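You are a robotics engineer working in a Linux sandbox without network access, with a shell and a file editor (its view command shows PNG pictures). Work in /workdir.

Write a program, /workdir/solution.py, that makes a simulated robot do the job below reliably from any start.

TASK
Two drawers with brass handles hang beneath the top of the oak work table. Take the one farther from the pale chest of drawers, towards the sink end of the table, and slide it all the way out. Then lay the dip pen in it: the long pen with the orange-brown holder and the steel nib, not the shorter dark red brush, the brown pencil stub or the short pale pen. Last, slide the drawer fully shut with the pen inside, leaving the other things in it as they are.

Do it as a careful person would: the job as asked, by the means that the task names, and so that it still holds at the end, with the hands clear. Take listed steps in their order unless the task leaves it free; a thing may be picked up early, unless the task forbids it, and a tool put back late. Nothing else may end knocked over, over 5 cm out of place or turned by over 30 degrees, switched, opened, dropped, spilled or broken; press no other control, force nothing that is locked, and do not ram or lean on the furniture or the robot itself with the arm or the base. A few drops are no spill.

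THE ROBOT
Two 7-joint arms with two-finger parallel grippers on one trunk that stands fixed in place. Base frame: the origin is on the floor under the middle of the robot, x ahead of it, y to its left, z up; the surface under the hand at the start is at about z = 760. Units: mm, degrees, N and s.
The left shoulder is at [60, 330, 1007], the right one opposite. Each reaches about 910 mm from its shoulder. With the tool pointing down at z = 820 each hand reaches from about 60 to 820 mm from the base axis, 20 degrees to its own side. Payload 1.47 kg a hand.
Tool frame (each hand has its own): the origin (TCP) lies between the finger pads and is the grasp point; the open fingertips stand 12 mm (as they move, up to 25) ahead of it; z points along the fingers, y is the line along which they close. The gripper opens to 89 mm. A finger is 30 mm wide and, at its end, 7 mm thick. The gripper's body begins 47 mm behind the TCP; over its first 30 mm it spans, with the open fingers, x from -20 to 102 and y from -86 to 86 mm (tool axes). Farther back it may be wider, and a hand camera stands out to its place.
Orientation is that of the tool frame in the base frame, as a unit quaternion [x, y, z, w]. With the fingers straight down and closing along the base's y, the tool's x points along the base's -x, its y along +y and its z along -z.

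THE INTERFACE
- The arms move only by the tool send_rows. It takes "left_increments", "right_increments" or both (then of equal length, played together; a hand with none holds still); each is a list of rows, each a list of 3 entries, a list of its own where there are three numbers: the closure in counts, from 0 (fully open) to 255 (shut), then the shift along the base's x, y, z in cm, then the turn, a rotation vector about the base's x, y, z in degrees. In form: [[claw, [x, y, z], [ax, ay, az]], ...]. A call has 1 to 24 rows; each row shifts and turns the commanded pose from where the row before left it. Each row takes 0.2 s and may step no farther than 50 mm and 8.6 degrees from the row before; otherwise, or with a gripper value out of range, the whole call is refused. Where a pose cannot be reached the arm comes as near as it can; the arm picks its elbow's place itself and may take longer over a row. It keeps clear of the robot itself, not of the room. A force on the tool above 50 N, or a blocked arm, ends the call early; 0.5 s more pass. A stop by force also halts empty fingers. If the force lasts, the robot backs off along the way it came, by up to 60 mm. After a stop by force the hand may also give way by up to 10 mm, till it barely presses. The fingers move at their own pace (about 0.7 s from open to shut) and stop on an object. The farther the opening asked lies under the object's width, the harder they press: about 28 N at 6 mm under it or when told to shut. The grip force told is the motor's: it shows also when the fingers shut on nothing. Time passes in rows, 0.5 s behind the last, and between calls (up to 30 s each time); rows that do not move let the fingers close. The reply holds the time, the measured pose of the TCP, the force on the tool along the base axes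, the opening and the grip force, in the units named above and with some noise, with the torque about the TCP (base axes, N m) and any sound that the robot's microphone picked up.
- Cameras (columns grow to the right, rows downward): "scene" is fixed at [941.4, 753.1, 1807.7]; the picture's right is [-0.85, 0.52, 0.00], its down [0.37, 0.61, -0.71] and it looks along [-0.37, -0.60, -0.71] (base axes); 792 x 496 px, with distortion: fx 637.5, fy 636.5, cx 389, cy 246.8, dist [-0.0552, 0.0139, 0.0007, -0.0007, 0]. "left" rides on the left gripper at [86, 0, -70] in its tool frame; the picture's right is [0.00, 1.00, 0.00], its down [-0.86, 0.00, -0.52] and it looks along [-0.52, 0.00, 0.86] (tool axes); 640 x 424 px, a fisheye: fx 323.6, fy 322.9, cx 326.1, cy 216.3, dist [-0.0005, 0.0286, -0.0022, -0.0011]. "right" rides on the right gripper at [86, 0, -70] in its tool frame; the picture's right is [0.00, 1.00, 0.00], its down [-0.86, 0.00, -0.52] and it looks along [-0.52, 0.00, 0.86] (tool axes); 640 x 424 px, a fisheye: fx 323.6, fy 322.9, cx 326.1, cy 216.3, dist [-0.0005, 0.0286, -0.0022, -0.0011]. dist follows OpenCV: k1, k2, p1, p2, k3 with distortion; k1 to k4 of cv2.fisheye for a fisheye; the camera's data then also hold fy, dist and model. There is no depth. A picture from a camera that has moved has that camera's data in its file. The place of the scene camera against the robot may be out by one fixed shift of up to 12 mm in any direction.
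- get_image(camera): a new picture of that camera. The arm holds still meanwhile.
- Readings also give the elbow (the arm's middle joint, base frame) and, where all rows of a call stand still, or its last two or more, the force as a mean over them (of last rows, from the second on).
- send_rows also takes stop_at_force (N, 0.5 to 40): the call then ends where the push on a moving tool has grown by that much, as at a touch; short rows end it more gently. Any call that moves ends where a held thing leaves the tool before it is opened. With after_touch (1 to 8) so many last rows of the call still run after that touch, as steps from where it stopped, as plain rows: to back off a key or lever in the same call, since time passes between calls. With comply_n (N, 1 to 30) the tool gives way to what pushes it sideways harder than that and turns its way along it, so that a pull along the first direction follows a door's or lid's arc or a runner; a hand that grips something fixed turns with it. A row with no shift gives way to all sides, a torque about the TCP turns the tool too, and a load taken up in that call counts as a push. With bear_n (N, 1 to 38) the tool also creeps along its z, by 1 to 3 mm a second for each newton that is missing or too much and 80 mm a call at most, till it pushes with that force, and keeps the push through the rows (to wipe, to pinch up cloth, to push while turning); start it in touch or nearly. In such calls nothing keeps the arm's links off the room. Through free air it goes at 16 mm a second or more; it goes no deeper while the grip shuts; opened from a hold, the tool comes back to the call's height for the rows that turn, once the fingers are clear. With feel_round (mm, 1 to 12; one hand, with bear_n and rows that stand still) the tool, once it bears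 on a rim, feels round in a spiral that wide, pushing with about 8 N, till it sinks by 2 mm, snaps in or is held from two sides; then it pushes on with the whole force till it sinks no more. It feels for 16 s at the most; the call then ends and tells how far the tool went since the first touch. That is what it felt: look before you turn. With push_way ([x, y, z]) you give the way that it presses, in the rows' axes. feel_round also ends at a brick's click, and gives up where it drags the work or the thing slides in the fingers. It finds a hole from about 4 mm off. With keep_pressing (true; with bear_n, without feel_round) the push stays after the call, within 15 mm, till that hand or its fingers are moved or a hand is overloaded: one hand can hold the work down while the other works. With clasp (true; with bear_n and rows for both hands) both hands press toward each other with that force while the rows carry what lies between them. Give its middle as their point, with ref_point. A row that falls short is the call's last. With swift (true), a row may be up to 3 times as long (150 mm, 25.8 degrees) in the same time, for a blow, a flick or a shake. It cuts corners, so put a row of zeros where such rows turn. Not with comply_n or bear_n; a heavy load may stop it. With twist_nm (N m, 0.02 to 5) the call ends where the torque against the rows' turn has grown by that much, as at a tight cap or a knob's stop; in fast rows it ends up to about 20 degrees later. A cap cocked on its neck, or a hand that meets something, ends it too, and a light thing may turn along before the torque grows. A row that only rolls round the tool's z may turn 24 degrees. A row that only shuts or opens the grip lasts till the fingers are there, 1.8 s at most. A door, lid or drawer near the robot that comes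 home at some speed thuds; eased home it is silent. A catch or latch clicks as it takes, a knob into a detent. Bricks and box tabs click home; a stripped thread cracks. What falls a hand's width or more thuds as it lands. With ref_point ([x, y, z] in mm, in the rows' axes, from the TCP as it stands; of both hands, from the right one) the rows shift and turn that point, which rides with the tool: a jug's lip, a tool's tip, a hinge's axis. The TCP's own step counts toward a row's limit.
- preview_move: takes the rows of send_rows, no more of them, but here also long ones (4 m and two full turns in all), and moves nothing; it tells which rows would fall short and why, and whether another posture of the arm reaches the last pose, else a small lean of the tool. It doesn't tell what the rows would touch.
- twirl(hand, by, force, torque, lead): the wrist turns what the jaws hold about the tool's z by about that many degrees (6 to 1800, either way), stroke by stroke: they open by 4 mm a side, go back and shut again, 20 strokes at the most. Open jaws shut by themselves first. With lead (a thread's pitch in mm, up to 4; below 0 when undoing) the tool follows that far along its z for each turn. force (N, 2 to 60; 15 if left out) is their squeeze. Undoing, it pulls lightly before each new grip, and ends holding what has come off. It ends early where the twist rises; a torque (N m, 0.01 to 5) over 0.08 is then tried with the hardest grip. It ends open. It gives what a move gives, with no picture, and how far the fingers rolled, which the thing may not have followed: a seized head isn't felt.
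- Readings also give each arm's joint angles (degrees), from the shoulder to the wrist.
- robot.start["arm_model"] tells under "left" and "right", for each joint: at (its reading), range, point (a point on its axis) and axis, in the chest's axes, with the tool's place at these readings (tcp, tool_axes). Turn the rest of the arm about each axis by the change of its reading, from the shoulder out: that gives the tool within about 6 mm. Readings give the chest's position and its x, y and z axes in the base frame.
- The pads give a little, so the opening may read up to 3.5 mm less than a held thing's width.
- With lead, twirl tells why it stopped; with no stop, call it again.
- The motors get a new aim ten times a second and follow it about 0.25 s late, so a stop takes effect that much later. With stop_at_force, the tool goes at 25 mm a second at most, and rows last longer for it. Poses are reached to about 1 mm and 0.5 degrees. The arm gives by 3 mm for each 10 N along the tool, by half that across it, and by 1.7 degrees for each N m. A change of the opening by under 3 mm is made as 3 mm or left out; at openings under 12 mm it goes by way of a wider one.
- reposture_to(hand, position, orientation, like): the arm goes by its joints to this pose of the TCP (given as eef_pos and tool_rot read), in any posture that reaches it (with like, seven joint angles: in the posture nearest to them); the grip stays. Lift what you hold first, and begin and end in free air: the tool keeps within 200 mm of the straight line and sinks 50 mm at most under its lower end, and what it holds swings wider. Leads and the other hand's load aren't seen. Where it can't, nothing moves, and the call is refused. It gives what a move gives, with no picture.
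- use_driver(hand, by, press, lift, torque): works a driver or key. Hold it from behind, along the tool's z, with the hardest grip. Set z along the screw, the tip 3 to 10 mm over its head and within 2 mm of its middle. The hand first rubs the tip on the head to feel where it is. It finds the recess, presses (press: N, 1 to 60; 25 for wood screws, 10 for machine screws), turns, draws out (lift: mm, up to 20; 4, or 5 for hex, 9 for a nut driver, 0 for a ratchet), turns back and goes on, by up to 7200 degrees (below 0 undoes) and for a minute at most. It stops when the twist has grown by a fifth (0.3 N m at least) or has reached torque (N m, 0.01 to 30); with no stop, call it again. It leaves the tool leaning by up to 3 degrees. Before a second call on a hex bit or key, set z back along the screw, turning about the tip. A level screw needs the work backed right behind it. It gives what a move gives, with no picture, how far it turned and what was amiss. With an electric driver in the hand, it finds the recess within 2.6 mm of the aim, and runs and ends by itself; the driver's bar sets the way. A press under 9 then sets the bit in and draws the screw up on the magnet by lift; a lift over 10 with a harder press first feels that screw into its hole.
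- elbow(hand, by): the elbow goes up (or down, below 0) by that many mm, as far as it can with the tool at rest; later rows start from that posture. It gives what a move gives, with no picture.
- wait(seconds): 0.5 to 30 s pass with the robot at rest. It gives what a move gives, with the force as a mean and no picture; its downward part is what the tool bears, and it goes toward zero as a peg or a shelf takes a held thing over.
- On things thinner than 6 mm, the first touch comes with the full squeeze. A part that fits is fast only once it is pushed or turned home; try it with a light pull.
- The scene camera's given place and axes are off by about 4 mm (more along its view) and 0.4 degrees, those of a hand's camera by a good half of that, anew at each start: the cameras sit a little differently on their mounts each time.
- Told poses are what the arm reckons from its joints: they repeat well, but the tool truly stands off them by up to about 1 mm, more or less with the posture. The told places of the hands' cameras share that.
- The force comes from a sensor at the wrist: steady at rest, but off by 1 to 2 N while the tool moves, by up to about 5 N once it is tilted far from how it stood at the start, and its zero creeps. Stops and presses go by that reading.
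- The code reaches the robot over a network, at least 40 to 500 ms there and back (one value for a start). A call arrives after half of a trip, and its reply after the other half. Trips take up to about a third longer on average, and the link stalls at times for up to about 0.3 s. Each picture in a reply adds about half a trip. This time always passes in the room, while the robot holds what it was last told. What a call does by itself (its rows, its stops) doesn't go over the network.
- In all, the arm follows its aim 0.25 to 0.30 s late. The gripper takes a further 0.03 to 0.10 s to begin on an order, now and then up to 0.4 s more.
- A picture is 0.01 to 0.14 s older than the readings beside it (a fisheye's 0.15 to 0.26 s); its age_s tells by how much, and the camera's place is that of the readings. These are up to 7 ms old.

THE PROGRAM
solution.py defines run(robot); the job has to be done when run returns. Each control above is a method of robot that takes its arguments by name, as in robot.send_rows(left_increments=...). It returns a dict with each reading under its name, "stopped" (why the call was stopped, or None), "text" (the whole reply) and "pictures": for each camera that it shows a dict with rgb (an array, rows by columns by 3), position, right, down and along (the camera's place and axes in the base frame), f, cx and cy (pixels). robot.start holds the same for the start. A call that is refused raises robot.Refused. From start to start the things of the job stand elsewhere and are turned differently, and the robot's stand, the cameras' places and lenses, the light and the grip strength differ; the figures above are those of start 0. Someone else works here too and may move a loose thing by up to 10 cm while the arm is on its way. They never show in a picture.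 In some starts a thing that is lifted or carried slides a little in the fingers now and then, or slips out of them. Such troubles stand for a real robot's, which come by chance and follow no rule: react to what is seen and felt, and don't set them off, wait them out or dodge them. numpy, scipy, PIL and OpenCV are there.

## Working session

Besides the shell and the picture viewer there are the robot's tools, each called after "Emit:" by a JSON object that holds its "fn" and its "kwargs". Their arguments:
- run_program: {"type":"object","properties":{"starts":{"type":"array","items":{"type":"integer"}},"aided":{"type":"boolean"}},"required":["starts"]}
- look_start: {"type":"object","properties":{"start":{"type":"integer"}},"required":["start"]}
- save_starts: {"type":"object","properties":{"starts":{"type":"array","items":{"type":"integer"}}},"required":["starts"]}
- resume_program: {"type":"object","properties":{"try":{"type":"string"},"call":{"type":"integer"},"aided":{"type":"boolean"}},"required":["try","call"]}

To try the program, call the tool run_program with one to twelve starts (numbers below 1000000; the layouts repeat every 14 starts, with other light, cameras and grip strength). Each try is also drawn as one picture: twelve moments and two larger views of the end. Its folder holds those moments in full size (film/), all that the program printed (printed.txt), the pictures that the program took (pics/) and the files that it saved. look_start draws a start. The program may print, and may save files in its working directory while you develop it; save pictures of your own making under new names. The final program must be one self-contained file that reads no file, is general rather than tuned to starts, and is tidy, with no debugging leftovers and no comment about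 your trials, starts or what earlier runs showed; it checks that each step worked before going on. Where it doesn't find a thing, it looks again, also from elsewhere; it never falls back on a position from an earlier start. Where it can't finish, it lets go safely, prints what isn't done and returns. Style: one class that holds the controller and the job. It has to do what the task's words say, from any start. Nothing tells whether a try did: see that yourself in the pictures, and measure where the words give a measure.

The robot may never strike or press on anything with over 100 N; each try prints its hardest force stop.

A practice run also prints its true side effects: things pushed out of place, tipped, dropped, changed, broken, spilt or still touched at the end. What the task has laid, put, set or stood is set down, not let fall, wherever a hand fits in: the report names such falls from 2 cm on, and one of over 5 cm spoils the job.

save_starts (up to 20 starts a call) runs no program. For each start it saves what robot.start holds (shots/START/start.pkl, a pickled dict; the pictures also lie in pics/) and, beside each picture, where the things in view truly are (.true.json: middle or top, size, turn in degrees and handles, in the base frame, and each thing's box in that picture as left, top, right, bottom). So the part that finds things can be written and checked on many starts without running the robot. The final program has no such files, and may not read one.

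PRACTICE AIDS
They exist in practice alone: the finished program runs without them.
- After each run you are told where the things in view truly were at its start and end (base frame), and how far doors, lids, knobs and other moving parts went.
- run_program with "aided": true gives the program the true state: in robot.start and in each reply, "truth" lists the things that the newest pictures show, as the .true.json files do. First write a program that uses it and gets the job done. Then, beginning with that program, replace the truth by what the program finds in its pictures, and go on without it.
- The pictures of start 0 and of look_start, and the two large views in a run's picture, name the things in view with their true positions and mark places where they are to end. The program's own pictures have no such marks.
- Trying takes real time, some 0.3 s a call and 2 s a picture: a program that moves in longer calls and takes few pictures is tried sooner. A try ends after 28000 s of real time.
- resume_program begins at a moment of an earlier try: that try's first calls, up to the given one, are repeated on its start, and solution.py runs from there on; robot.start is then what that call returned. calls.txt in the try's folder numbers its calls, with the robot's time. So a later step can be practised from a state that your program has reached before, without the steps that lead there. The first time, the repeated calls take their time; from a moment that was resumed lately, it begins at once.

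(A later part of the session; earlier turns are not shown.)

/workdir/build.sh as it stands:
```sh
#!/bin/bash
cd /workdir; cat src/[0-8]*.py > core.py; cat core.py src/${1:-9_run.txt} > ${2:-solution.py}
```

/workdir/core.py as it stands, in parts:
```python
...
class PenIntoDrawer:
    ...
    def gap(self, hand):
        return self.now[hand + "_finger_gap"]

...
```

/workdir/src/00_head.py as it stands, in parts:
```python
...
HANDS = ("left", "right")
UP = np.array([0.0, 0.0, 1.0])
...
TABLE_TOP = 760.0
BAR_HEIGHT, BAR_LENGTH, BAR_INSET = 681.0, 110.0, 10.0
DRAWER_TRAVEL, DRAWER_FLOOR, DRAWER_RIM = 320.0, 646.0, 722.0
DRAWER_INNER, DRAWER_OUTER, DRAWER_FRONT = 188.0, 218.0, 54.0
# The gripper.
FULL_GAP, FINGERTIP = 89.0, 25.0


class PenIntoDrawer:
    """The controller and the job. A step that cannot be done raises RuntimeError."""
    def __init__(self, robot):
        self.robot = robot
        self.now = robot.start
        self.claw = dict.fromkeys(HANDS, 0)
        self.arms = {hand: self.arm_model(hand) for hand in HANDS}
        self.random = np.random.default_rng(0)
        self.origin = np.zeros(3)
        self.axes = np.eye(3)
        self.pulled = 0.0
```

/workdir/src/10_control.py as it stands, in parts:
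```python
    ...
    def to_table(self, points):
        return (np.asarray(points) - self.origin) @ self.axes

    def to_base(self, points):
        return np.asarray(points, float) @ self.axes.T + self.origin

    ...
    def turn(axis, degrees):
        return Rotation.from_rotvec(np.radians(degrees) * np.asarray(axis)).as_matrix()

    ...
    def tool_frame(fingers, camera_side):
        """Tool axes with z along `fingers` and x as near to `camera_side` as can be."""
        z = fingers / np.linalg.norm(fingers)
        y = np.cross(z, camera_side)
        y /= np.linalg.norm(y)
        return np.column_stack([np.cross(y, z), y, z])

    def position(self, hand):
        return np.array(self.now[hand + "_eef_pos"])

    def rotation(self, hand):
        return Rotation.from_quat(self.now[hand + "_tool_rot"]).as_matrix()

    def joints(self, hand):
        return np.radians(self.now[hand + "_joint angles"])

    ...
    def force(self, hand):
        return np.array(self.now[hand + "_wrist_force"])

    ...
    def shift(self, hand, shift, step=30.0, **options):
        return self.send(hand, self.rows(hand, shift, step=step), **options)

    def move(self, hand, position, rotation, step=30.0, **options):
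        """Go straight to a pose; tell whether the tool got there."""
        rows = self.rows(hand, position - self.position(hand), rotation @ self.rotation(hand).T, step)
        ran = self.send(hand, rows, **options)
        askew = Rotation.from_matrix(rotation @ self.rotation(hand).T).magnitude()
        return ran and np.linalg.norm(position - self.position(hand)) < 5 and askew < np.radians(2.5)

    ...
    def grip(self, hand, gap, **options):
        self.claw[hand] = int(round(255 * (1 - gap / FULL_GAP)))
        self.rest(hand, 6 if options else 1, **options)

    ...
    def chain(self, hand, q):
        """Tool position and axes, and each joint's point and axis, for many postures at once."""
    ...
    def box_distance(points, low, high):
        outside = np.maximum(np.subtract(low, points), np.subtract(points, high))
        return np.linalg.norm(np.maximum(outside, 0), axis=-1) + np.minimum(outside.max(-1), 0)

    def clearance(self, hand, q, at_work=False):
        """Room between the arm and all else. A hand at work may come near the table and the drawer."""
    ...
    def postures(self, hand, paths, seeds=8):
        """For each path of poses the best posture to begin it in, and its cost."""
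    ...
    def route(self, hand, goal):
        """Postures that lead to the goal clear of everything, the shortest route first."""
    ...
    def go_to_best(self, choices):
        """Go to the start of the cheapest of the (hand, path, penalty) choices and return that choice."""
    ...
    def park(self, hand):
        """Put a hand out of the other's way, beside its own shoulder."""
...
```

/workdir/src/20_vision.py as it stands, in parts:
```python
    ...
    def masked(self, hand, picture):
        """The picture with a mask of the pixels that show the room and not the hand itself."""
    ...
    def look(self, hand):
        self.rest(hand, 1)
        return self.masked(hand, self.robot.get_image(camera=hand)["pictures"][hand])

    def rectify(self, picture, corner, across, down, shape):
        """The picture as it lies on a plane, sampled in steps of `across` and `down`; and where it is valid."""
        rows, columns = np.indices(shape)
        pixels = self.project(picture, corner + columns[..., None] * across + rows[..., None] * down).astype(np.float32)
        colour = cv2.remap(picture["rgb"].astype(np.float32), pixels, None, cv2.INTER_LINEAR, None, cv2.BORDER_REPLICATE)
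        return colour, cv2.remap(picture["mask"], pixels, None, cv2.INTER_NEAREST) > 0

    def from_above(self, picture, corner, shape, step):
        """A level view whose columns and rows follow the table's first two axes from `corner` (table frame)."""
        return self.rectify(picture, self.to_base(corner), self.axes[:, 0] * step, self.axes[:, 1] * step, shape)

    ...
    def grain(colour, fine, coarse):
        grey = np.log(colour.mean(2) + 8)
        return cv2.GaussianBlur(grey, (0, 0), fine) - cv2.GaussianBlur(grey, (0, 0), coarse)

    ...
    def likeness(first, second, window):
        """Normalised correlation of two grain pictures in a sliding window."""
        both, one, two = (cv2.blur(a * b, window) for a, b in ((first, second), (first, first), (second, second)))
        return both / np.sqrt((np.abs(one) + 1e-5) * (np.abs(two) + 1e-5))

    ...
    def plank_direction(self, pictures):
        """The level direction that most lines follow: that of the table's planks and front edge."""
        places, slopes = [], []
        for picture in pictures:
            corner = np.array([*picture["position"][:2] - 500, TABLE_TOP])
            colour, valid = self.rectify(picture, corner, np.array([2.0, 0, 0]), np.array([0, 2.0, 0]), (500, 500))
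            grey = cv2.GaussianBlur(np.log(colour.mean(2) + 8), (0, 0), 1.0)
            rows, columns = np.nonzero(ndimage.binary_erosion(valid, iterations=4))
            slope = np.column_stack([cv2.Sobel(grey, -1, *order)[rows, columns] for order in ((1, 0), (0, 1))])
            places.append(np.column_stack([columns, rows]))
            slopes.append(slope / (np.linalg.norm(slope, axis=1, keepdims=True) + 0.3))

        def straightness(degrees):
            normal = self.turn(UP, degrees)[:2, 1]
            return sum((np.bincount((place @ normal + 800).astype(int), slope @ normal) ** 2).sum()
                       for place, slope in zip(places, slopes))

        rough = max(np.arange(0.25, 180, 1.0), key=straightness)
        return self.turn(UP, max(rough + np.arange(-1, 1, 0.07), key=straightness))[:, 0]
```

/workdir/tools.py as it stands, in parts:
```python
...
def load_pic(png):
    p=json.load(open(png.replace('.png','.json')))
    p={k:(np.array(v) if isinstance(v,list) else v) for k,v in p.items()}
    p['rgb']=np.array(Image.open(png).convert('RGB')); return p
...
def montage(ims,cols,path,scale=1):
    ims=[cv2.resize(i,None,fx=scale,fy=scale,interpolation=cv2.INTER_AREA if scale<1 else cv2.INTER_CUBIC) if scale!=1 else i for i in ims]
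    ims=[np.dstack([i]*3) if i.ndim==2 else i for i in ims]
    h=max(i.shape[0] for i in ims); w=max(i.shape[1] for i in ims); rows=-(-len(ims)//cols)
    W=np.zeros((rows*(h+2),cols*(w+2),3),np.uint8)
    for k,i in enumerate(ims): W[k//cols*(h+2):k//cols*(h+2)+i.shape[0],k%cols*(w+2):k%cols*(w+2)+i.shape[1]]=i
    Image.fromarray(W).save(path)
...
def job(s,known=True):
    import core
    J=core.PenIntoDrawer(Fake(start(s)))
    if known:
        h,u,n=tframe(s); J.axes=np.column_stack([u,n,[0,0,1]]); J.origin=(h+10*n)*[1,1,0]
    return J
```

View /workdir/pics/a.png

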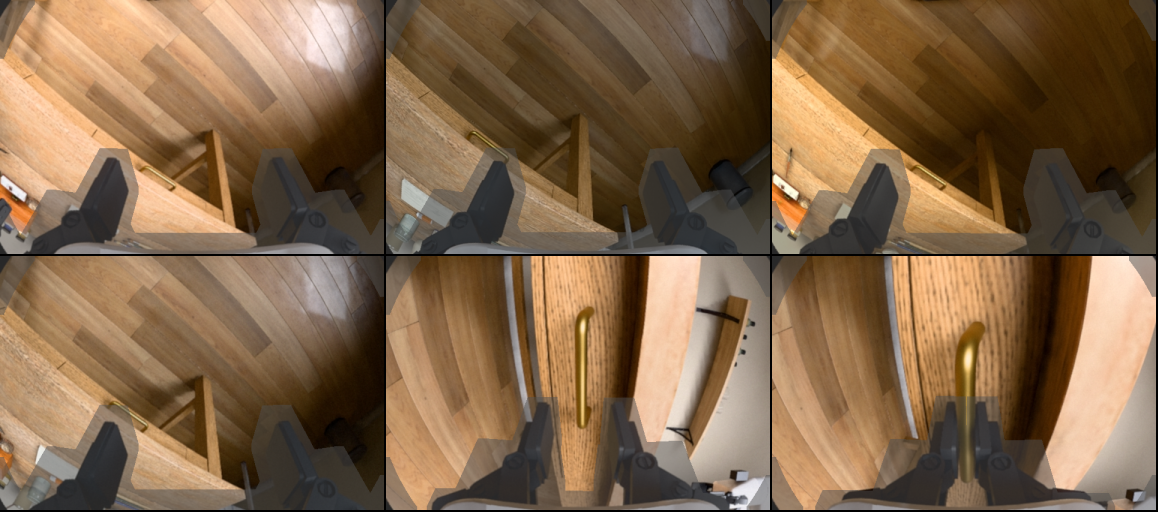

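```bash
cd /workdir/src; python3 - <<'E'
s=open('20_vision.py').read()
s=s.replace("places.append(np.column_stack([columns, rows]))","places.append(np.column_stack([columns, rows]) + self.random.random((len(rows), 2)))")
s+='''    def table_edge(self, pairs):
        """Which way the table lies along the second axis and where it ends, or None.

        Only what lies at the height of the table top looks the same from two places."""
        step, cells = 2.0, 800
        middle = self.to_table(np.mean([pair[0]["position"] for pair in pairs], 0))
        corner = np.array([middle[0] - step * cells / 2, middle[1] - step * cells / 2, TABLE_TOP])
        top = np.zeros((cells, cells), bool)
        for pair in pairs:
            (first, valid), (second, also) = (self.from_above(picture, corner, top.shape, step) for picture in pair)
            alike = self.likeness(self.grain(first, 0.7, 2.5), self.grain(second, 0.7, 2.5), (25, 7))
            top |= (alike > 0.55) & valid & also
        wide = ndimage.binary_opening(top, np.ones((13, 25))).sum(1) * step > 120
        across = corner[1] + step * np.flatnonzero(wide)
        if len(across) * step < 60:
            return None
        side = np.sign(np.median(across))
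        return side, side * np.min((side * across)[side * across > 0])

    def find_table(self):
        """Set the table frame, with its origin on the front edge."""
        before = {hand: self.masked(hand, self.now["pictures"][hand]) for hand in HANDS}
        for _ in range(4):
            along = self.plank_direction(before.values())
            across = np.cross(UP, along)
            self.axes = np.column_stack([along, across, UP])
            pairs = []
            for hand in HANDS:
                self.shift(hand, -45 * np.sign(across @ self.position(hand)) * across + 10 * UP)
                pairs.append((before[hand], self.look(hand)))
            edge = self.table_edge(pairs)
            if edge:
                side, place = edge
                self.origin = across * place
                self.axes = np.column_stack([-side * along, -side * across, UP])
                return
            for hand in HANDS:
                twirl = -70 * np.sign(self.now[hand + "_joint angles"][6]) * (self.chain(hand, self.joints(hand)[None])[3][0, 6] @ UP)
                self.move(hand, self.position(hand) + 15 * UP, self.turn(UP, twirl) @ self.rotation(hand))
                before[hand] = self.look(hand)
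        raise RuntimeError("the table's front edge is not to be seen")

    # ------------------------------------------------------------------ finding the handle

    def bars_in(self, picture, middle, reach, step):
        """Middles (table frame) of brass bars seen on the upright plane through `middle`, the clearest first.

        Brass is yellower than the oak above, below and beside it."""
        shape = int(110 / step), int(2 * reach / step)
        corner = middle - [reach, 0, 55]
        colour, valid = self.rectify(picture, self.to_base(corner), self.axes[:, 0] * step, UP * step, shape)

        def cells(length):
            return int(round(length / step))

        def yellowness(length, height):
            red, green, blue = cv2.split(cv2.blur(colour, (cells(length) | 1, cells(height) | 1)))
            return np.clip((green - blue) / np.maximum(red - blue, 0.25 * red + 5), 0, 1)

        def moved(values, along, up):
            return ndimage.shift(values, (-cells(up), -cells(along)), order=0, mode="nearest")

        hue = yellowness(BAR_LENGTH / 4, 7)
        parts = [moved(hue, part * BAR_LENGTH, 0) for part in (-0.33, -0.11, 0.11, 0.33)]
        around = np.max([moved(hue, *place) for place in ((0, 18), (0, -18), (BAR_LENGTH * 0.75, 0), (-BAR_LENGTH * 0.75, 0))], 0)
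        score = (np.min(parts, 0) + np.mean(parts, 0)) / 2 - around
        score[~ndimage.minimum_filter(valid, (1, cells(BAR_LENGTH * 0.9)), mode="constant")] = 0
        peaks = np.argwhere((score > 0.05) & (score == ndimage.maximum_filter(score, (cells(60), cells(200)))))
        bars = []
        for row, column in sorted(peaks, key=lambda peak: -score[tuple(peak)]):
            across = yellowness(BAR_LENGTH * 0.7, 1)[:, column]
            near = np.abs(np.arange(shape[0]) - row) * step < 9
            weight = np.maximum(across - (across[near].max() + around[row, column]) / 2, 0) * near
            if weight.any():
                bars.append(corner + [column * step, 0, weight @ np.arange(shape[0]) / weight.sum() * step])
        return bars

    def find_handle(self):
        """Move the table frame's origin to the handle nearest the sink end: the leftmost, seen from the front."""
        hand = max(HANDS, key=lambda h: self.to_table(self.arms[h]["point"][0]) @ [1, -0.1, 0])
        shoulder = self.to_table(self.arms[hand]["point"][0])
        bars = []
        for along in shoulder[0] + np.array([300, 0, 500, -300, -500]):
            choices = []
            for out, lean, veer in itertools.product((230, 300), (15, 28), (-20, 0, 20)):
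                tool = self.axes @ self.turn(UP, veer) @ self.turn([1, 0, 0], -lean) @ self.tool_frame(-UP, [0, 1, 0])
                places = [self.to_base([along + step, out, 900 - step / 4]) for step in (-60, 60)]
                choices.append((hand, [(place, tool) for place in places], abs(veer) / 15))
            choice = self.go_to_best(choices)
            if not choice:
                continue
            middle = np.array([along, -BAR_INSET, BAR_HEIGHT])
            first = self.bars_in(self.look(hand), middle, 750, 1.5)
            self.move(hand, *choice[1][1])
            second = self.bars_in(self.look(hand), middle, 750, 1.5)
            bars += [(one + two) / 2 for one in first for two in second if np.linalg.norm(one - two) < 20]
            places = [bar[0] for bar in bars]
            if bars and (np.ptp(places) > 2 * DRAWER_OUTER or max(places) > along - 100):
                self.origin = self.to_base([max(places), 0, 0])
                return
        raise RuntimeError("no brass handle is to be seen under the table top")

    def measure_bar(self, hand, expected, tool):
        """The bar's middle (table frame) from two close looks, one above the other; None if it is not there."""
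        pictures = []
        for rise in (20, -20):
            self.move(hand, self.to_base(expected) - STAND_BACK * tool[:, 2] + rise * UP, tool)
            pictures.append(self.look(hand))
        depths = np.arange(-35, 35.1, 1.0)
        fits = []
        for depth in depths:
            corner = self.to_base(expected + [-110, depth - BAR_STANDOFF, -38])
            (first, valid), (second, also) = (self.rectify(p, corner, self.axes[:, 0], UP, (70, 220)) for p in pictures)
            alike = self.likeness(self.grain(first, 0.7, 2.5), self.grain(second, 0.7, 2.5), (15, 9))
            fits.append(np.sum(alike * (valid & also)) / max(np.sum(valid & also), 3000))
        if max(fits) < 0.25:
            return None
        weight = np.maximum(np.array(fits) - 0.8 * max(fits), 0)
        plane = expected + [0, weight @ depths / weight.sum(), 0]
        bars = [bar for picture in pictures for bar in self.bars_in(picture, plane, 130, 0.5)[:1]]
        return np.mean(bars, 0) if bars and np.ptp(bars, axis=0).max() < 12 else None

'''
open('20_vision.py','w').write(s)
s=open('00_head.py').read()
s=s.replace("BAR_HEIGHT, BAR_LENGTH, BAR_INSET = 681.0, 110.0, 10.0","BAR_HEIGHT, BAR_LENGTH, BAR_INSET, BAR_STANDOFF = 681.0, 110.0, 10.0, 31.0")
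s=s.replace("FULL_GAP, FINGERTIP = 89.0, 25.0","FULL_GAP, FINGERTIP = 89.0, 25.0\nBAR_GAP, STAND_BACK = 42.0, 75.0")
s=s.replace("        self.pulled = 0.0\n","        self.pulled = 0.0\n        self.bar = np.array([0, -BAR_INSET, BAR_HEIGHT])\n")
open('00_head.py','w').write(s)
E
cat > 30_drawer.py <<'E'
    # ------------------------------------------------------------------ working the drawer

    @staticmethod
    def hand_points(gap):
        """Points on the hand (tool frame): first those on the fingertips, then the rest."""
        def filled(*sides):
            return list(itertools.product(*(np.linspace(a, b, int(abs(b - a) / 7) + 2) for a, b in sides)))

        half = gap / 2
        tips, rest = [], []
        for side in (-1, 1):
            tips += filled((-15, 15), (side * half, side * (half + 7)), (FINGERTIP - 5, FINGERTIP))
            rest += filled((-15, 15), (side * half, side * (half + 11)), (-12, FINGERTIP - 14))
            rest += filled((-15, 15), (side * half, side * (half + 22)), (-30, -14))
            rest += filled((-15, 15), (side * 40, side * (60 + half * 0.6)), (-75, -45))
        rest += filled((-22, 22), (-50, 50), (-52, -47)) + filled((-38, 38), (-52, 52), (-105, -100))
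        rest += filled((-60, -25), (-25, 25), (-85, -80)) + filled((75, 114), (-19, 19), (-90, -62))
        return np.array(tips), np.array(rest)

    def face_bar(self, start, end):
        """Bring the hand that can best take the bar from `start` to `end` (mm out) before it; its tool axes too."""
        body = np.vstack(self.hand_points(BAR_GAP))
        choices = []
        for pitch, veer, side in itertools.product((4, 12), (-20, -10, 0, 10, 20), (-1, 1)):
            tool = self.turn(UP, veer) @ self.turn([1, 0, 0], pitch) @ self.tool_frame(np.array([0, -1.0, 0]), [side, 0, 0])
            points = self.bar + (body - [0, 0, 4]) @ tool.T
            if self.box_distance(points, [-500, -500, DRAWER_RIM + 3], [500, 0, TABLE_TOP]).min() < 4:
                continue
            tool = self.axes @ tool
            first, last = (self.to_base(self.bar + [0, out, 0]) for out in (start, end))
            back = STAND_BACK * tool[:, 2]
            places = [first - back + self.way_in(start), first - back - 20 * UP, first, last, last - back - 20 * UP,
                      last - back + self.way_in(end)]
            choices += [(hand, [(place, tool) for place in places], abs(veer) / 10) for hand in HANDS]
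        choice = self.go_to_best(choices)
        if not choice:
            raise RuntimeError("neither arm can follow the drawer's handle")
        self.grip(choice[0], BAR_GAP)
        return choice[0], choice[1][0][1]

    def way_in(self, out):
        """From before the bar to free air: away from the table, or up where the drawer stands far out."""
        return 70 * UP if out > 100 else 50 * self.axes[:, 1] + 20 * UP

    def sight_bar(self, hand, tool, out):
        """Measure the bar where it should stand `out` mm out, looking again from a little aside."""
        for aside in ([0, 0, 0], [25, 10, 0], [-25, 10, 0]):
            bar = self.measure_bar(hand, self.bar + [0, out, 0] + aside, tool)
            if bar is not None:
                return bar
        raise RuntimeError("the drawer's handle is not where it should be")

    def take_bar(self, hand, tool, bar):
        """Close the fingers on the bar from above and below; tell whether they hold it."""
        grasp = self.to_base(bar) - (4 + 15 * abs(tool[:, 2] @ self.axes[:, 0])) * tool[:, 2]
        self.move(hand, grasp - 50 * tool[:, 2], tool)
        if not self.move(hand, grasp, tool, step=4, stop_at_force=4):
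            self.shift(hand, -4 * tool[:, 2])
        if np.linalg.norm(grasp - self.position(hand)) > 12:
            return False
        self.grip(hand, 0, comply_n=3)
        return 5 < self.gap(hand) < 16

    def leave_bar(self, hand):
        self.grip(hand, BAR_GAP)
        self.shift(hand, -40 * self.rotation(hand)[:, 2], step=15)

    def slide(self, hand, distance, effort):
        """Slide the held bar out (or in, below 0), the last stretch slowly; tell whether it met a stop."""
        way = np.sign(distance) * self.axes[:, 1]
        if abs(distance) > 18 and not self.shift(hand, way * (abs(distance) - 15), step=5, stop_at_force=effort + 8, comply_n=6):
            return True
        return not self.shift(hand, way * 34, step=1.45, stop_at_force=effort, comply_n=6)

    def work_drawer(self, goal):
        """Slide the drawer to its stop, which should lie `goal` mm out, and see that it stays there."""
        hand, tool = self.face_bar(self.pulled, goal)
        bar = self.sight_bar(hand, tool, self.pulled)
        if not self.pulled:
            self.origin = self.to_base([bar[0], bar[1] + BAR_INSET, 0])
            self.bar[2] = bar[2]
            bar = self.bar.copy()
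        for effort in (8, 12, 16, 20, 25):
            before, stopped = bar[1], False
            if self.take_bar(hand, tool, bar):
                held = self.position(hand)
                stopped = self.slide(hand, goal - self.pulled, effort)
                self.pulled += (self.position(hand) - held) @ self.axes[:, 1]
            self.leave_bar(hand)
            bar = self.sight_bar(hand, tool, self.pulled)
            self.pulled = bar[1] - self.bar[1]
            short = (goal - self.pulled) * (1 if goal else -1)
            if stopped and (short < 2.5 or (short < 12 and abs(bar[1] - before) < 1)):
                self.shift(hand, self.way_in(goal) + 20 * UP)
                self.pulled = max(self.pulled, 0) if goal else 0.0
                return hand
        raise RuntimeError(f"the drawer stays {self.pulled:.0f} mm out")

E
cat > 9_collect.txt <<'E'

import time, functools, traceback
LOG=open('log.txt','w')
def log(*a): print(*a,file=LOG,flush=True)
def short(v):
    if isinstance(v,np.ndarray): return str(np.round(v,1).tolist()) if v.size<8 else 'arr'
    if isinstance(v,dict): return 'dict'
    if isinstance(v,(list,tuple)): return '('+','.join(short(x) for x in v[:4])+')'
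    if isinstance(v,float): return '%.1f'%v
    return str(v)[:30]
def wrap(name):
    f=getattr(PenIntoDrawer,name)
    def g(self,*a,**k):
        t=time.process_time(); r=f(self,*a,**k)
        h=a[0] if a and isinstance(a[0],str) else None
        log(self.now['time'],name,short(a),k or '','->',short(r),*( [short(self.to_table(self.position(h))),short(self.force(h)),self.gap(h),short(np.degrees(self.joints(h)).round())] if h else []),(self.now['stopped'] or '')[:60],'cpu %.1f'%(time.process_time()-t))
        return r
    setattr(PenIntoDrawer,name,g)
for name in 'table_edge bars_in measure_bar take_bar slide go repose go_to_best move shift grip'.split(): wrap(name)
def run(robot):
    J=PenIntoDrawer(robot)
    try:
        J.find_table(); log('TABLE',J.origin,J.axes[:,1])
        J.find_handle(); log('HANDLE',J.to_base(J.bar))
        hand=J.work_drawer(DRAWER_TRAVEL); log('BAR',J.to_base(J.bar),J.pulled)
        J.grip(hand,FULL_GAP)
        J.park('left')
        h='right'
        def views(c,height,name,heads=(-90,-45,0,-135)):
            ch=[]
            for head in heads:
                for lean in (0,15):
                    d=J.turn(UP,head)[:,0]; tool=J.axes@J.tool_frame(-UP+d*np.tan(np.radians(lean)),-d)
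                    eye=J.to_base(c-d*height*.3+height*UP); p=eye-tool@[86,0,-70]
                    ch.append((h,[(p+J.axes@o,tool) for o in ([0,0,0],[0,50,0],[50,25,0])],lean/10+abs(head+90)/90))
            c=J.go_to_best(ch)
            log(name,c is not None)
            if c:
                for pose in c[1]: J.move(h,*pose); J.look(h)
        views(np.array([-30,130,646.]),340,'DRAWER')
        views(np.array([-400,-300,760.]),340,'WIDE')
        T=[t for t in J.robot.get_image(camera='right')['truth'] if t['name']=='dip pen'][0]
        c=J.to_table(T['centre']); log('PEN',T['centre'],T['yaw'])
        views(c,250,'PEN')
        d=J.turn(UP,T['yaw'])[:,0]; J.grip(h,40)
        ch=[]
        for sg in (1,-1):
            for lean in (0,15,-15):
                tool=J.tool_frame(-UP+d*np.tan(np.radians(lean)),d*sg); ch.append((h,[(np.array(T['centre'])+UP*z,tool) for z in (190,120,75)],abs(lean)/10))
        c=J.go_to_best(ch)
        if c:
            for pose in c[1][1:]: J.move(h,*pose); J.look(h)
        hand=J.work_drawer(0)
    except Exception: log(traceback.format_exc()); print('FAILED',traceback.format_exc()[-300:])
E
cd ..; ./build.sh 9_collect.txt; python3 - <<'E'
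from tools import *; import time
for s in range(20):
    J=job(s); P=[J.masked(h,J.now['pictures'][h]) for h in ('left','right')]
    d=J.plank_direction(P); print(s,round(np.degrees(np.arctan2(d[1],d[0])),2),end=' | ')
print()
for s in (0,3,6,7,8):
    J=job(s); J.go=lambda h,q:(print(s,h,np.degrees(q).round(),len(J.route(h,q))),True)[1]; J.grip=lambda *a:0
    t=time.time(); h,tool=J.face_bar(0,320); print((J.axes.T@tool).round(2)[:,[0,2]].T.tolist(),time.time()-t)
E
```

```text
0 45.16 | 1 45.37 | 2 45.02 | 3 45.16 | 4 45.09 | 5 45.23 | 6 45.02 | 7 44.88 | 8 0.02 | 9 45.23 | 10 45.44 | 11 44.95 | 12 45.09 | 13 44.95 | 14 45.51 | 15 45.09 | 16 45.58 | 17 45.58 | 18 45.16 | 19 44.95 | 
0 left [-20.  65.  27. 106. 127.  60. -96.] 5
[[1.0, -0.0, 0.0], [0.0, -1.0, -0.07]] 2.7915751934051514
3 left [ -16.   87.   53.  100.  143.   49. -132.] 5
[[1.0, -0.0, 0.0], [0.0, -1.0, -0.07]] 0.885953426361084
6 left [-16.  69.  30.  96. 128.  54. -95.] 5
[[1.0, -0.0, 0.0], [0.0, -1.0, -0.07]] 1.8733339309692383
7 left [ -25.   82.   49.  109.  137.   50. -127.] 5
[[1.0, -0.0, 0.0], [0.0, -1.0, -0.07]] 0.6625163555145264Traceback (most recent call last):
  File "<stdin>", line 8, in <module>
  File "/workdir/core.py", line 516, in face_bar
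    raise RuntimeError("neither arm can follow the drawer's handle")
RuntimeError: neither arm can follow the drawer's handle
```

```bash
cd /workdir; python3 - <<'E'
from tools import *; import time, core, itertools
J=job(8); UP=core.UP
def fakego(h,q):
    print(h,np.degrees(q).round(),len(J.route(h,q))); J.now=dict(J.now); J.now[h+'_joint angles']=np.degrees(q); return True
J.go=fakego; J.grip=lambda *a:0
J.park('left')
try: h,tool=J.face_bar(0,320); print((J.axes.T@tool).round(2)[:,[0,2]].T.tolist()); J.pulled=320; J.face_bar(320,0)
except Exception as e: print(e)
body=np.vstack(J.hand_points(42))
for pitch,veer in itertools.product((4,12,18),(0,10,20,30)):
    tool = J.turn(UP, veer) @ J.turn([1, 0, 0], pitch) @ J.tool_frame(np.array([0, -1.0, 0]), [1, 0, 0])
    t2 = J.turn(UP, veer) @ J.turn([1, 0, 0], pitch) @ J.tool_frame(np.array([0, -1.0, 0]), [-1, 0, 0])
    print(pitch,veer,[J.box_distance(J.bar + (body - [0, 0, 4]) @ t.T, [-500, -500, 725], [500, 0, 760]).min().round(1) for t in (tool,t2)],end=' ')
    T=J.axes@tool
    for n in (320,360,395):
        q,c=J.postures('right',[[(J.to_base(J.bar+[0,320,0])-(n-320)*T[:,2],T)]],16); print(c.round(1),np.degrees(q[0,3]).round(),J.clearance('right',q).round(),end=' ')
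    print()
E
```

```text
left [ -13.  -33.  -12.  132.   -6.   80. -112.] 5
neither arm can follow the drawer's handle
4 0 [np.float64(5.0), np.float64(5.0)] [3.2] 46.0 [173.] [inf] 18.0 [98.] [inf] 1.0 [49.] 
4 10 [np.float64(2.1), np.float64(2.1)] [1.5] 65.0 [204.] [1.6] 56.0 [186.] [3.6] 46.0 [141.] 
4 20 [np.float64(-0.2), np.float64(-0.2)] [1.3] 79.0 [207.] [1.4] 74.0 [193.] [1.5] 68.0 [177.] 
4 30 [np.float64(-0.2), np.float64(-0.2)] [1.2] 91.0 [193.] [1.3] 88.0 [174.] [1.3] 85.0 [158.] 
12 0 [np.float64(-1.3), np.float64(-1.3)] [1.5] 59.0 [218.] [2.9] 46.0 [177.] [inf] 10.0 [92.] 
12 10 [np.float64(-1.8), np.float64(-1.8)] [1.3] 74.0 [231.] [1.4] 67.0 [222.] [1.5] 59.0 [208.] 
12 20 [np.float64(-2.1), np.float64(-2.1)] [1.2] 86.0 [228.] [1.2] 82.0 [219.] [1.3] 78.0 [209.] 
12 30 [np.float64(-2.9), np.float64(-2.9)] [1.1] 97.0 [203.] [1.1] 95.0 [189.] [1.1] 92.0 [176.] 
18 0 [np.float64(-2.5), np.float64(-2.5)] [1.3] 65.0 [240.] [1.5] 56.0 [232.] [3.] 44.0 [199.] 
18 10 [np.float64(-3.8), np.float64(-3.8)] [1.2] 79.0 [249.] [1.2] 73.0 [248.] [1.3] 67.0 [242.] 
18 20 [np.float64(-4.1), np.float64(-4.1)] [1.] 90.0 [242.] [1.1] 87.0 [232.] [1.1] 84.0 [228.] 
18 30 [np.float64(-5.4), np.float64(-5.4)] [1.] 100.0 [218.] [0.9] 99.0 [204.] [1.] 98.0 [190.] 
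```

```bash
cd /workdir; python3 - <<'E'
import re
s=open('src/00_head.py').read()
s=s.replace("BAR_GAP, STAND_BACK = 42.0, 75.0","BAR_GAP, LOOK_GAP, STAND_BACK = 26.0, 46.0, 75.0")
open('src/00_head.py','w').write(s)
s=open('src/30_drawer.py').read()
s=s.replace("        self.grip(choice[0], BAR_GAP)\n","")
s=s.replace('''        for aside in ([0, 0, 0], [25''','''        self.grip(hand, LOOK_GAP)
        for aside in ([0, 0, 0], [25''')
s=s.replace('''        self.move(hand, grasp - 50 * tool[:, 2], tool)
''','''        self.grip(hand, BAR_GAP)
        self.move(hand, grasp - 50 * tool[:, 2], tool)
''')
s=s.replace("for pitch, veer, side in itertools.product((4, 12)","for pitch, veer, side in itertools.product((2, 9)")
open('src/30_drawer.py','w').write(s)
E
./build.sh 9_collect.txt; python3 - <<'E'
from tools import *; import time, core, itertools
for s in (8,3,6):
    J=job(s)
    def fakego(h,q):
        print(h,np.degrees(q).round(),len(J.route(h,q))); J.now=dict(J.now); J.now[h+'_joint angles']=np.degrees(q); return True
    J.go=fakego; J.grip=lambda *a:0
    h,tool=J.face_bar(0,320); print((J.axes.T@tool).round(2)[:,[0,2]].T.tolist()); J.pulled=320; J.face_bar(320,0)
E
```

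```text
right [  -4.   65.   29.  113. -104.  112.   80.] 5
[[0.94, 0.34, 0.0], [0.34, -0.94, -0.03]]Traceback (most recent call last):
  File "<stdin>", line 7, in <module>
  File "/workdir/core.py", line 516, in face_bar
    raise RuntimeError("neither arm can follow the drawer's handle")
RuntimeError: neither arm can follow the drawer's handle
```

Emit:
{"fn": "run_program", "kwargs": {"starts": [8,4], "aided": true}}

```text
start 8: the program ran to its end; ended at 143 s after 105 calls; force stops 0; side effects: none; picture: runs/005_start8/film.png
truly, at the start (base frame, mm): pen drawer middle [550.0, -732.0, 665.0], slid to 0.0 (shut 0.0, open 320.0); dip pen middle [234.0, -771.0, 764.0], turned -101.0 degrees; watercolour block middle [485.0, -832.0, 765.0], turned -177.0 degrees
truly, at the end (base frame, mm): pen drawer middle [550.0, -412.0, 665.0], slid to 320.0 (shut 0.0, open 320.0); dip pen middle [234.0, -771.0, 764.0], turned -101.0 degrees; pen drawer inside top [550.0, -395.0, 646.0], turned 180.0 degrees; natural sponge middle [275.0, -925.0, 779.0]; cut glass dish middle [277.0, -925.0, 774.0], turned 180.0 degrees; slant palette middle [182.0, -926.0, 772.0], turned 180.0 degrees; left ribbon tab middle [245.0, -931.0, 765.0], turned to -0.0 degrees (shut 0.0, open 50.0); wooden cover middle [180.0, -925.0, 763.0], turned 180.0 degrees; gamboge lump middle [170.0, -936.0, 776.0], turned 180.0 degrees; brass hook middle [188.0, -989.0, 812.0], turned to -0.0 degrees (shut 0.0, open 80.0); brass drawer pull middle [197.0, -985.0, 779.0], turned to 0.0 degrees (shut 0.0, open 85.0); fine red brush middle [0.0, -725.0, 761.0], turned 180.0 degrees; watercolour block middle [485.0, -832.0, 765.0], turned -177.0 degrees; brown pencil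 stub middle [0.0, -665.0, 762.0], turned 180.0 degrees; colour box drawer middle [196.0, -1048.0, 771.0], slid to 0.0 (shut 0.0, open 110.0); colour box lid middle [196.0, -1066.0, 832.0], turned to -0.0 degrees (shut 0.0, open 100.0)
truly, parts that move: pen drawer slides from 0 (shut) to 320 (open) mm: 0 at the start, 0 to 320 on the way, 320 at the end; bulldog clip jaw turns from 0 (shut) to 32 (open) degrees: -0 at the start, -0 to -0 on the way, -0 at the end; bulldog clip jaw turns from 0 (shut) to 32 (open) degrees: -0 at the start, -0 to -0 on the way, -0 at the end; bulldog clip jaw turns from 0 (shut) to 32 (open) degrees: -0 at the start, -0 to -0 on the way, -0 at the end; brass hook turns from 0 (shut) to 80 (open) degrees: -0 at the start, -0 to -0 on the way, -0 at the end; brass drawer pull turns from 0 (shut) to 85 (open) degrees: 0 at the start, 0 to 0 on the way, 0 at the end; colour box lid turns from 0 (shut) to 100 (open) degrees: -0 at the start, -0 to -0 on the way, -0 at the end; colour box drawer slides from 0 (shut) to 110 (open) mm: 0 at the start, 0 to 0 on the way, 0 at the end
FAILED py", line 557, in work_drawer
    hand, tool = self.face_bar(self.pulled, goal)
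                 ~~~~~~~~~~~~~^^^^^^^^^^^^^^^^^^^
  File "solution.py", line 516, in face_bar
    raise RuntimeError("neither arm can follow the drawer's handle")
RuntimeError: neither arm can follow the drawer's handle

start 4: the program ran to its end; ended at 101 s after 68 calls; force stops 0; side effects: none; picture: runs/005_start4/film.png
truly, at the start (base frame, mm): pen drawer middle [906.0, -128.0, 665.0], slid to 0.0 (shut 0.0, open 320.0); dip pen middle [731.0, -646.0, 764.0], turned 130.0 degrees; brown pencil stub middle [470.0, -470.0, 762.0], turned -135.0 degrees; fine red brush middle [513.0, -513.0, 761.0], turned -135.0 degrees; quill pen middle [379.0, -604.0, 763.0], turned -135.0 degrees; slant palette middle [784.0, -525.0, 772.0], turned -135.0 degrees; gilt ink stick middle [727.0, -580.0, 764.0], turned -135.0 degrees; wooden cover middle [782.0, -526.0, 763.0], turned -135.0 degrees; gamboge lump middle [782.0, -542.0, 776.0], turned -135.0 degrees; slate inkstone middle [612.0, -661.0, 770.0], turned -135.0 degrees; natural sponge middle [849.0, -459.0, 779.0]
truly, at the end (base frame, mm): pen drawer middle [680.0, 98.0, 665.0], slid to 320.0 (shut 0.0, open 320.0); dip pen middle [731.0, -646.0, 764.0], turned 130.0 degrees; pen drawer inside top [668.0, 110.0, 646.0], turned -135.0 degrees; gilt ink stick middle [727.0, -580.0, 764.0], turned -135.0 degrees; right ribbon tab middle [738.0, -574.0, 763.0], turned to -1.0 degrees (shut 0.0, open 50.0); gamboge lump middle [782.0, -542.0, 776.0], turned -135.0 degrees; brass hook middle [833.0, -565.0, 812.0], turned to -0.0 degrees (shut 0.0, open 80.0); celadon water pot middle [718.0, -767.0, 787.0], turned -135.0 degrees; slate inkstone middle [612.0, -661.0, 770.0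], turned -135.0 degrees; slant palette middle [784.0, -525.0, 772.0], turned -135.0 degrees; brass drawer pull middle [836.0, -557.0, 779.0], turned to 0.0 degrees (shut 0.0, open 85.0); wooden cover middle [782.0, -526.0, 763.0], turned -135.0 degrees; colour box lid middle [893.0, -615.0, 832.0], turned to -0.0 degrees (shut 0.0, open 100.0); colour box drawer middle [880.0, -602.0, 771.0], slid to 0.0 (shut 0.0, open 110.0); mahogany colour box middle [891.0, -613.0, 789.0], turned -135.0 degrees; soapstone seal middle [573.0, -799.0, 794.0], turned -127.0 degrees
truly, parts that move: pen drawer slides from 0 (shut) to 320 (open) mm: 0 at the start, 0 to 320 on the way, 320 at the end; colour box lid turns from 0 (shut) to 100 (open) degrees: -0 at the start, -0 to -0 on the way, -0 at the end; colour box drawer slides from 0 (shut) to 110 (open) mm: 0 at the start, 0 to 0 on the way, 0 at the end; brass drawer pull turns from 0 (shut) to 85 (open) degrees: 0 at the start, 0 to 0 on the way, 0 at the end; right ribbon tab turns from 0 (shut) to 50 (open) degrees: -1 at the start, -1 to -1 on the way, -1 at the end; brass hook turns from 0 (shut) to 80 (open) degrees: -0 at the start, -0 to -0 on the way, -0 at the end; left ribbon tab turns from 0 (shut) to 50 (open) degrees: -0 at the start, -0 to -0 on the way, -0 at the end
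FAILED py", line 557, in work_drawer
    hand, tool = self.face_bar(self.pulled, goal)
                 ~~~~~~~~~~~~~^^^^^^^^^^^^^^^^^^^
  File "solution.py", line 516, in face_bar
    raise RuntimeError("neither arm can follow the drawer's handle")
RuntimeError: neither arm can follow the drawer's handle
```

```bash
cd /workdir; grep -v -E "repose|^ |Trace" runs/005_start8/log.txt | cut -c1-210 | sed 's/stopped in row/STOP/' | head -48; grep -E "TABLE|HANDLE|BAR|PEN|WIDE|DRAWER|measure|slide" runs/005_start4/log.txt | cut -c1-200; grep -c repose runs/005*/log.txt; grep "repose.*False" runs/005*/log.txt; ls runs/005_start4/pics/*.png | xargs -n1 basename | tr '\n' ' '
```

```text
2.5 shift (left,[-0.0, 45.0, 10.0])  -> True [461.9, 22.7, 993.4] [0.1, 0.1, -0.4] 88.7 [27.0, 6.0, 11.0, 106.0, -1.0, 69.0, -142.0]  cpu 0.0
4.6 shift (right,[-0.0, 45.0, 10.0])  -> True [408.4, -475.0, 1064.1] [-0.1, 0.1, 0.1] 88.7 [-61.0, -24.0, 31.0, 121.0, 12.0, 80.0, 146.0]  cpu 0.0
5.4 table_edge (((dict,dict),(dict,dict)))  -> (-1.0,-463.1)  cpu 1.4
TABLE [ 1.61642600e-01 -4.63071919e+02 -0.00000000e+00] [-3.49065843e-04  9.99999939e-01  0.00000000e+00]
15.4 go (right,[1.2, -0.7, -0.5, 2.7, -0.5, 1.3, -0.6])  -> True [299.4, 230.4, 914.8] [0.0, -0.2, 0.1] 88.7 [64.0, -38.0, -29.0, 154.0, -30.0, 74.0, -36.0]  cpu 1.5
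15.4 go_to_best (((right,(([299.8, -233.0, 915.0],arr),([419.8, -232.9, 885.0],arr)),1.3),(right,(([299.8, -233.0, 915.0],arr),([419.8, -232.9, 885.0],arr)),0.0),(right,(([299.8, -233.0, 915.0],arr),([419.8, -2
16.2 bars_in (dict,[359.8, -10.0, 681.0],750,1.5)  -> ()  cpu 0.0
18.8 move (right,[419.8, -232.9, 885.0],arr)  -> True [419.8, 230.3, 885.1] [-0.1, -0.1, 0.0] 88.7 [66.0, -11.0, -43.0, 139.0, -25.0, 58.0, -51.0]  cpu 0.0
20.4 bars_in (dict,[359.8, -10.0, 681.0],750,1.5)  -> ([514.3, -10.0, 706.9])  cpu 0.0
24.2 go (right,[1.1, -0.7, 0.5, 2.7, 0.4, 1.6, 0.1])  -> True [-0.2, 300.4, 915.1] [-0.1, 0.4, -0.4] 88.7 [62.0, -40.0, 30.0, 155.0, 24.0, 90.0, 5.0]  cpu 0.6
24.2 go_to_best (((right,(([-0.2, -233.1, 915.0],arr),([119.8, -233.0, 885.0],arr)),1.3),(right,(([-0.2, -233.1, 915.0],arr),([119.8, -233.0, 885.0],arr)),0.0),(right,(([-0.2, -233.1, 915.0],arr),([119.8, -233.
25.1 bars_in (dict,[59.8, -10.0, 681.0],750,1.5)  -> ()  cpu 0.0
26.8 move (right,[119.8, -163.0, 885.0],arr)  -> True [119.9, 299.1, 885.2] [-0.2, 0.3, -0.1] 88.7 [49.0, -30.0, 20.0, 156.0, 7.0, 80.0, -8.0]  cpu 0.0
27.6 bars_in (dict,[59.8, -10.0, 681.0],750,1.5)  -> ()  cpu 0.0
34.1 go (right,[0.4, 0.1, -0.0, 2.1, -0.3, 1.1, -1.1])  -> True [498.8, 229.7, 914.5] [-0.2, 0.0, -0.1] 88.7 [29.0, 3.0, -10.0, 122.0, -16.0, 60.0, -63.0]  cpu 2.5
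34.1 go_to_best (((right,(([499.8, -232.9, 915.0],arr),([619.8, -232.9, 885.0],arr)),1.3),(right,(([499.8, -232.9, 915.0],arr),([619.8, -232.9, 885.0],arr)),0.0),(right,(([499.8, -232.9, 915.0],arr),([619.8, -2
35.7 bars_in (dict,[559.8, -10.0, 681.0],750,1.5)  -> ([541.8, -10.0, 709.5],[-73.2, -10.0, 692.3])  cpu 0.0
37.5 move (right,[619.8, -232.9, 885.0],arr)  -> True [620.2, 230.1, 885.3] [0.0, -0.1, 0.4] 88.7 [24.0, 26.0, -11.0, 96.0, -11.0, 62.0, -70.0]  cpu 0.0
38.3 bars_in (dict,[559.8, -10.0, 681.0],750,1.5)  -> ([553.8, -10.0, 707.2])  cpu 0.0
HANDLE [ 547.91793104 -472.88071647  681.        ]
47.0 go (right,[1.2, 1.2, -0.8, 2.1, -0.8, 0.9, 1.1])  -> True [-25.1, 109.6, 713.0] [-0.1, -0.2, 0.0] 88.7 [70.0, 67.0, -43.0, 118.0, -48.0, 50.0, 64.0]  cpu 2.8
47.0 go_to_best (((left,(([573.5, -352.4, 703.6],arr),([573.5, -402.4, 663.6],arr),([547.9, -472.9, 681.0],arr),([547.8, -152.9, 681.0],arr)),2.0),(right,(([573.5, -352.4, 703.6],arr),([573.5, -402.4, 663.6],ar
48.8 grip (right,46.0)  -> None [-25.3, 109.7, 712.8] [0.1, -0.2, 0.0] 46.1 [70.0, 67.0, -43.0, 118.0, -48.0, 50.0, 64.0]  cpu 0.0
49.8 move (right,[522.6, -403.3, 712.7],arr)  -> True [-25.1, 60.1, 712.5] [0.5, 0.4, 0.0] 46.1 [68.0, 69.0, -46.0, 122.0, -53.0, 43.0, 68.0]  cpu 0.0
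51.7 move (right,[522.6, -403.3, 672.7],arr)  -> True [-25.3, 59.1, 671.6] [0.0, -0.2, 0.0] 46.1 [65.0, 75.0, -43.0, 117.0, -51.0, 44.0, 70.0]  cpu 0.0
52.5 bars_in (dict,[0.0, -44.4, 681.0],130,0.5)  -> ([3.0, -44.4, 681.4])  cpu 0.0
52.5 bars_in (dict,[0.0, -44.4, 681.0],130,0.5)  -> ([4.5, -44.4, 682.0])  cpu 0.1
52.5 measure_bar (right,[0.0, -10.0, 681.0],arr)  -> [3.8, -44.4, 681.7] [-25.3, 59.2, 672.0] [0.0, -0.2, 0.0] 46.1 [65.0, 75.0, -43.0, 117.0, -51.0, 44.0, 70.0]  cpu 0.9
54.5 grip (right,26.0)  -> None [-29.0, 93.7, 672.0] [-0.2, 0.0, 0.1] 26.1 [65.0, 75.0, -43.0, 117.0, -51.0, 44.0, 70.0]  cpu 0.0
55.5 move (right,[531.7, -452.5, 690.9],arr)  -> True [-20.0, 45.2, 691.7] [-0.2, -0.1, 0.1] 26.1 [63.0, 76.0, -48.0, 120.0, -57.0, 36.0, 72.0]  cpu 0.0
58.8 move (right,[548.6, -498.9, 683.1],arr) {'step': 4, 'stop_at_force': 4} -> True [-2.7, -1.9, 683.0] [-0.1, -0.1, 0.1] 26.1 [57.0, 81.0, -51.0, 116.0, -60.0, 32.0, 74.0]  cpu 0.0
61.0 grip (right,0) {'comply_n': 3} -> None [-2.4, -1.8, 683.0] [2.4, -0.7, 0.2] 9.9 [58.0, 82.0, -51.0, 116.0, -59.0, 33.0, 77.0]  cpu 0.0
61.0 take_bar (right,arr,[0.0, -10.0, 681.7])  -> True [-2.4, -1.8, 683.0] [2.4, -0.7, 0.2] 9.9 [58.0, 82.0, -51.0, 116.0, -59.0, 33.0, 77.0]  cpu 0.0
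75.0 shift (right,[-0.1, 305.0, 0.0]) {'step': 5, 'stop_at_force': 16, 'comply_n': 6} -> True [-2.4, 298.1, 683.1] [-0.1, -5.3, 2.6] 9.9 [68.0, 77.0, -33.0, 86.0, -37.0, 74.0, 56.0]  cpu 0.0
79.8 shift (right,[-0.0, 34.0, 0.0]) {'step': 1.45, 'stop_at_force': 8, 'comply_n': 6} -> False [-2.5, 318.7, 683.2] [0.4, -0.3, 0.3] 9.9 [68.0, 79.0, -32.0, 82.0, -36.0, 78.0, 55.0] STOP 21 (right ha
79.8 slide (right,320.0,8)  -> True [-2.5, 318.7, 683.2] [0.4, -0.3, 0.3] 9.9 [68.0, 79.0, -32.0, 82.0, -36.0, 78.0, 55.0] STOP 21 (right hand): the force on the tool change cpu 0.0
80.8 grip (right,26.0)  -> None [-2.5, 318.6, 683.2] [0.1, -0.4, 0.0] 25.5 [68.0, 79.0, -32.0, 82.0, -36.0, 78.0, 55.0]  cpu 0.0
82.0 shift (right,[-12.9, 37.5, 4.9]) {'step': 15} -> True [-15.1, 356.3, 687.7] [0.1, -0.3, -0.1] 25.5 [69.0, 80.0, -31.0, 76.0, -34.0, 83.0, 53.0]  cpu 0.0
83.0 grip (right,46.0)  -> None [-15.1, 356.1, 687.7] [0.1, -0.3, 0.1] 46.4 [69.0, 80.0, -31.0, 76.0, -34.0, 83.0, 53.0]  cpu 0.0
84.0 move (right,[526.2, -117.2, 713.4],arr)  -> True [-25.7, 379.5, 713.5] [0.3, -0.4, -0.2] 46.4 [71.0, 74.0, -30.0, 79.0, -34.0, 84.0, 50.0]  cpu 0.0
86.0 move (right,[526.2, -117.2, 673.4],arr)  -> True [-24.8, 381.4, 673.7] [0.0, -0.2, 0.3] 46.4 [69.0, 81.0, -29.0, 73.0, -33.0, 84.0, 51.0]  cpu 0.0
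86.8 bars_in (dict,[0.0, 309.9, 681.7],130,0.5)  -> ([-4.0, 309.9, 681.4])  cpu 0.1
86.8 bars_in (dict,[0.0, 309.9, 681.7],130,0.5)  -> ([-1.0, 309.9, 682.6])  cpu 0.1
86.8 measure_bar (right,[0.0, 310.5, 681.7],arr)  -> [-2.5, 309.9, 682.0] [-25.1, 380.3, 673.7] [-0.2, -0.4, 0.0] 46.4 [69.0, 81.0, -29.0, 73.0, -33.0, 84.0, 51.0]  cpu 0.9
89.0 shift (right,[0.0, 0.0, 90.0])  -> True [-24.8, 380.4, 763.7] [-0.2, -0.3, 0.5] 46.4 [73.0, 67.0, -31.0, 85.0, -37.0, 84.0, 48.0]  cpu 0.0
BAR [ 551.67993605 -507.27189152  681.69639416] 319.8821507899348
90.3 grip (right,89.0)  -> None [-24.7, 380.2, 763.7] [0.1, -0.5, 0.1] 88.7 [73.0, 67.0, -31.0, 85.0, -37.0, 84.0, 48.0]  cpu 0.0
94.3 go (left,[-0.2, -0.6, -0.2, 2.3, -0.1, 1.4, -1.9])  -> True [-210.2, 976.6, 1049.7] [0.2, 0.4, 0.0] 88.7 [-9.0, -33.0, -15.0, 132.0, -8.0, 80.0, -110.0]  cpu 0.6
TABLE [ 340.39994895 -339.33222727   -0.        ] [-0.70821663  0.70599519  0.        ]
HANDLE [732.54936104  39.8866953  681.        ]
35.1 measure_bar (left,[0.0, -10.0, 681.0],arr)  -> [4.2, -33.2, 682.2] [0.3, 63.8, 673.4] [-3.5, 3.0, 1.8] 45.6 [-4.0, 65.0, 15.0, 100.0, 136.0, 60.0, 91.0]  cpu 0.9
62.0 slide (left,320.0,8)  -> True [-0.3, 314.4, 681.4] [-5.9, 3.2, 1.9] 9.7 [-24.0, 53.0, 6.0, 131.0, 116.0, 79.0, 84.0] stopped in row 20 (left hand): the force on the tool changed cpu 0.0
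69.2 measure_bar (left,[0.0, 310.2, 682.2],arr)  -> [-1.8, 310.1, 681.6] [0.1, 384.2, 673.7] [-3.7, 3.2, 1.9] 46.1 [-30.0, 54.0, 0.0, 134.0, 107.0, 83.0, 82.0]  cpu 1.0
BAR [751.95729687  26.54062444 682.20266012] 320.13467093994973
DRAWER False
WIDE True
PEN [731.0, -646.0, 764.0] 130.0
PEN False
runs/005_start4/log.txt:10
runs/005_start8/log.txt:18
000_left.png 000_right.png 000_scene.png 003_left.png 007_right.png 014_left.png 018_left.png 028_left.png 032_left.png 051_left.png 054_left.png 066_right.png 069_right.png 073_right.png 074_right.png 081_right.png 084_right.png 
```

```bash
cd /workdir; python3 -c "
from tools import *
fs=sorted(glob.glob('runs/005_start8/pics/*.png'))
sel=fs[5:7]+fs[-12:-11]+fs[-9:-8]+fs[-5:-4]+fs[-2:]+sorted(glob.glob('runs/005_start4/pics/*.png'))[-5:]
print(sel)
montage([load_pic(f)['rgb'] for f in sel],3,'pics/a.png',.85)"
```

```text
['runs/005_start8/pics/014_right.png', 'runs/005_start8/pics/018_right.png', 'runs/005_start8/pics/084_right.png', 'runs/005_start8/pics/096_right.png', 'runs/005_start8/pics/110_right.png', 'runs/005_start8/pics/123_right.png', 'runs/005_start8/pics/127_right.png', 'runs/005_start4/pics/069_right.png', 'runs/005_start4/pics/073_right.png', 'runs/005_start4/pics/074_right.png', 'runs/005_start4/pics/081_right.png', 'runs/005_start4/pics/084_right.png']
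```

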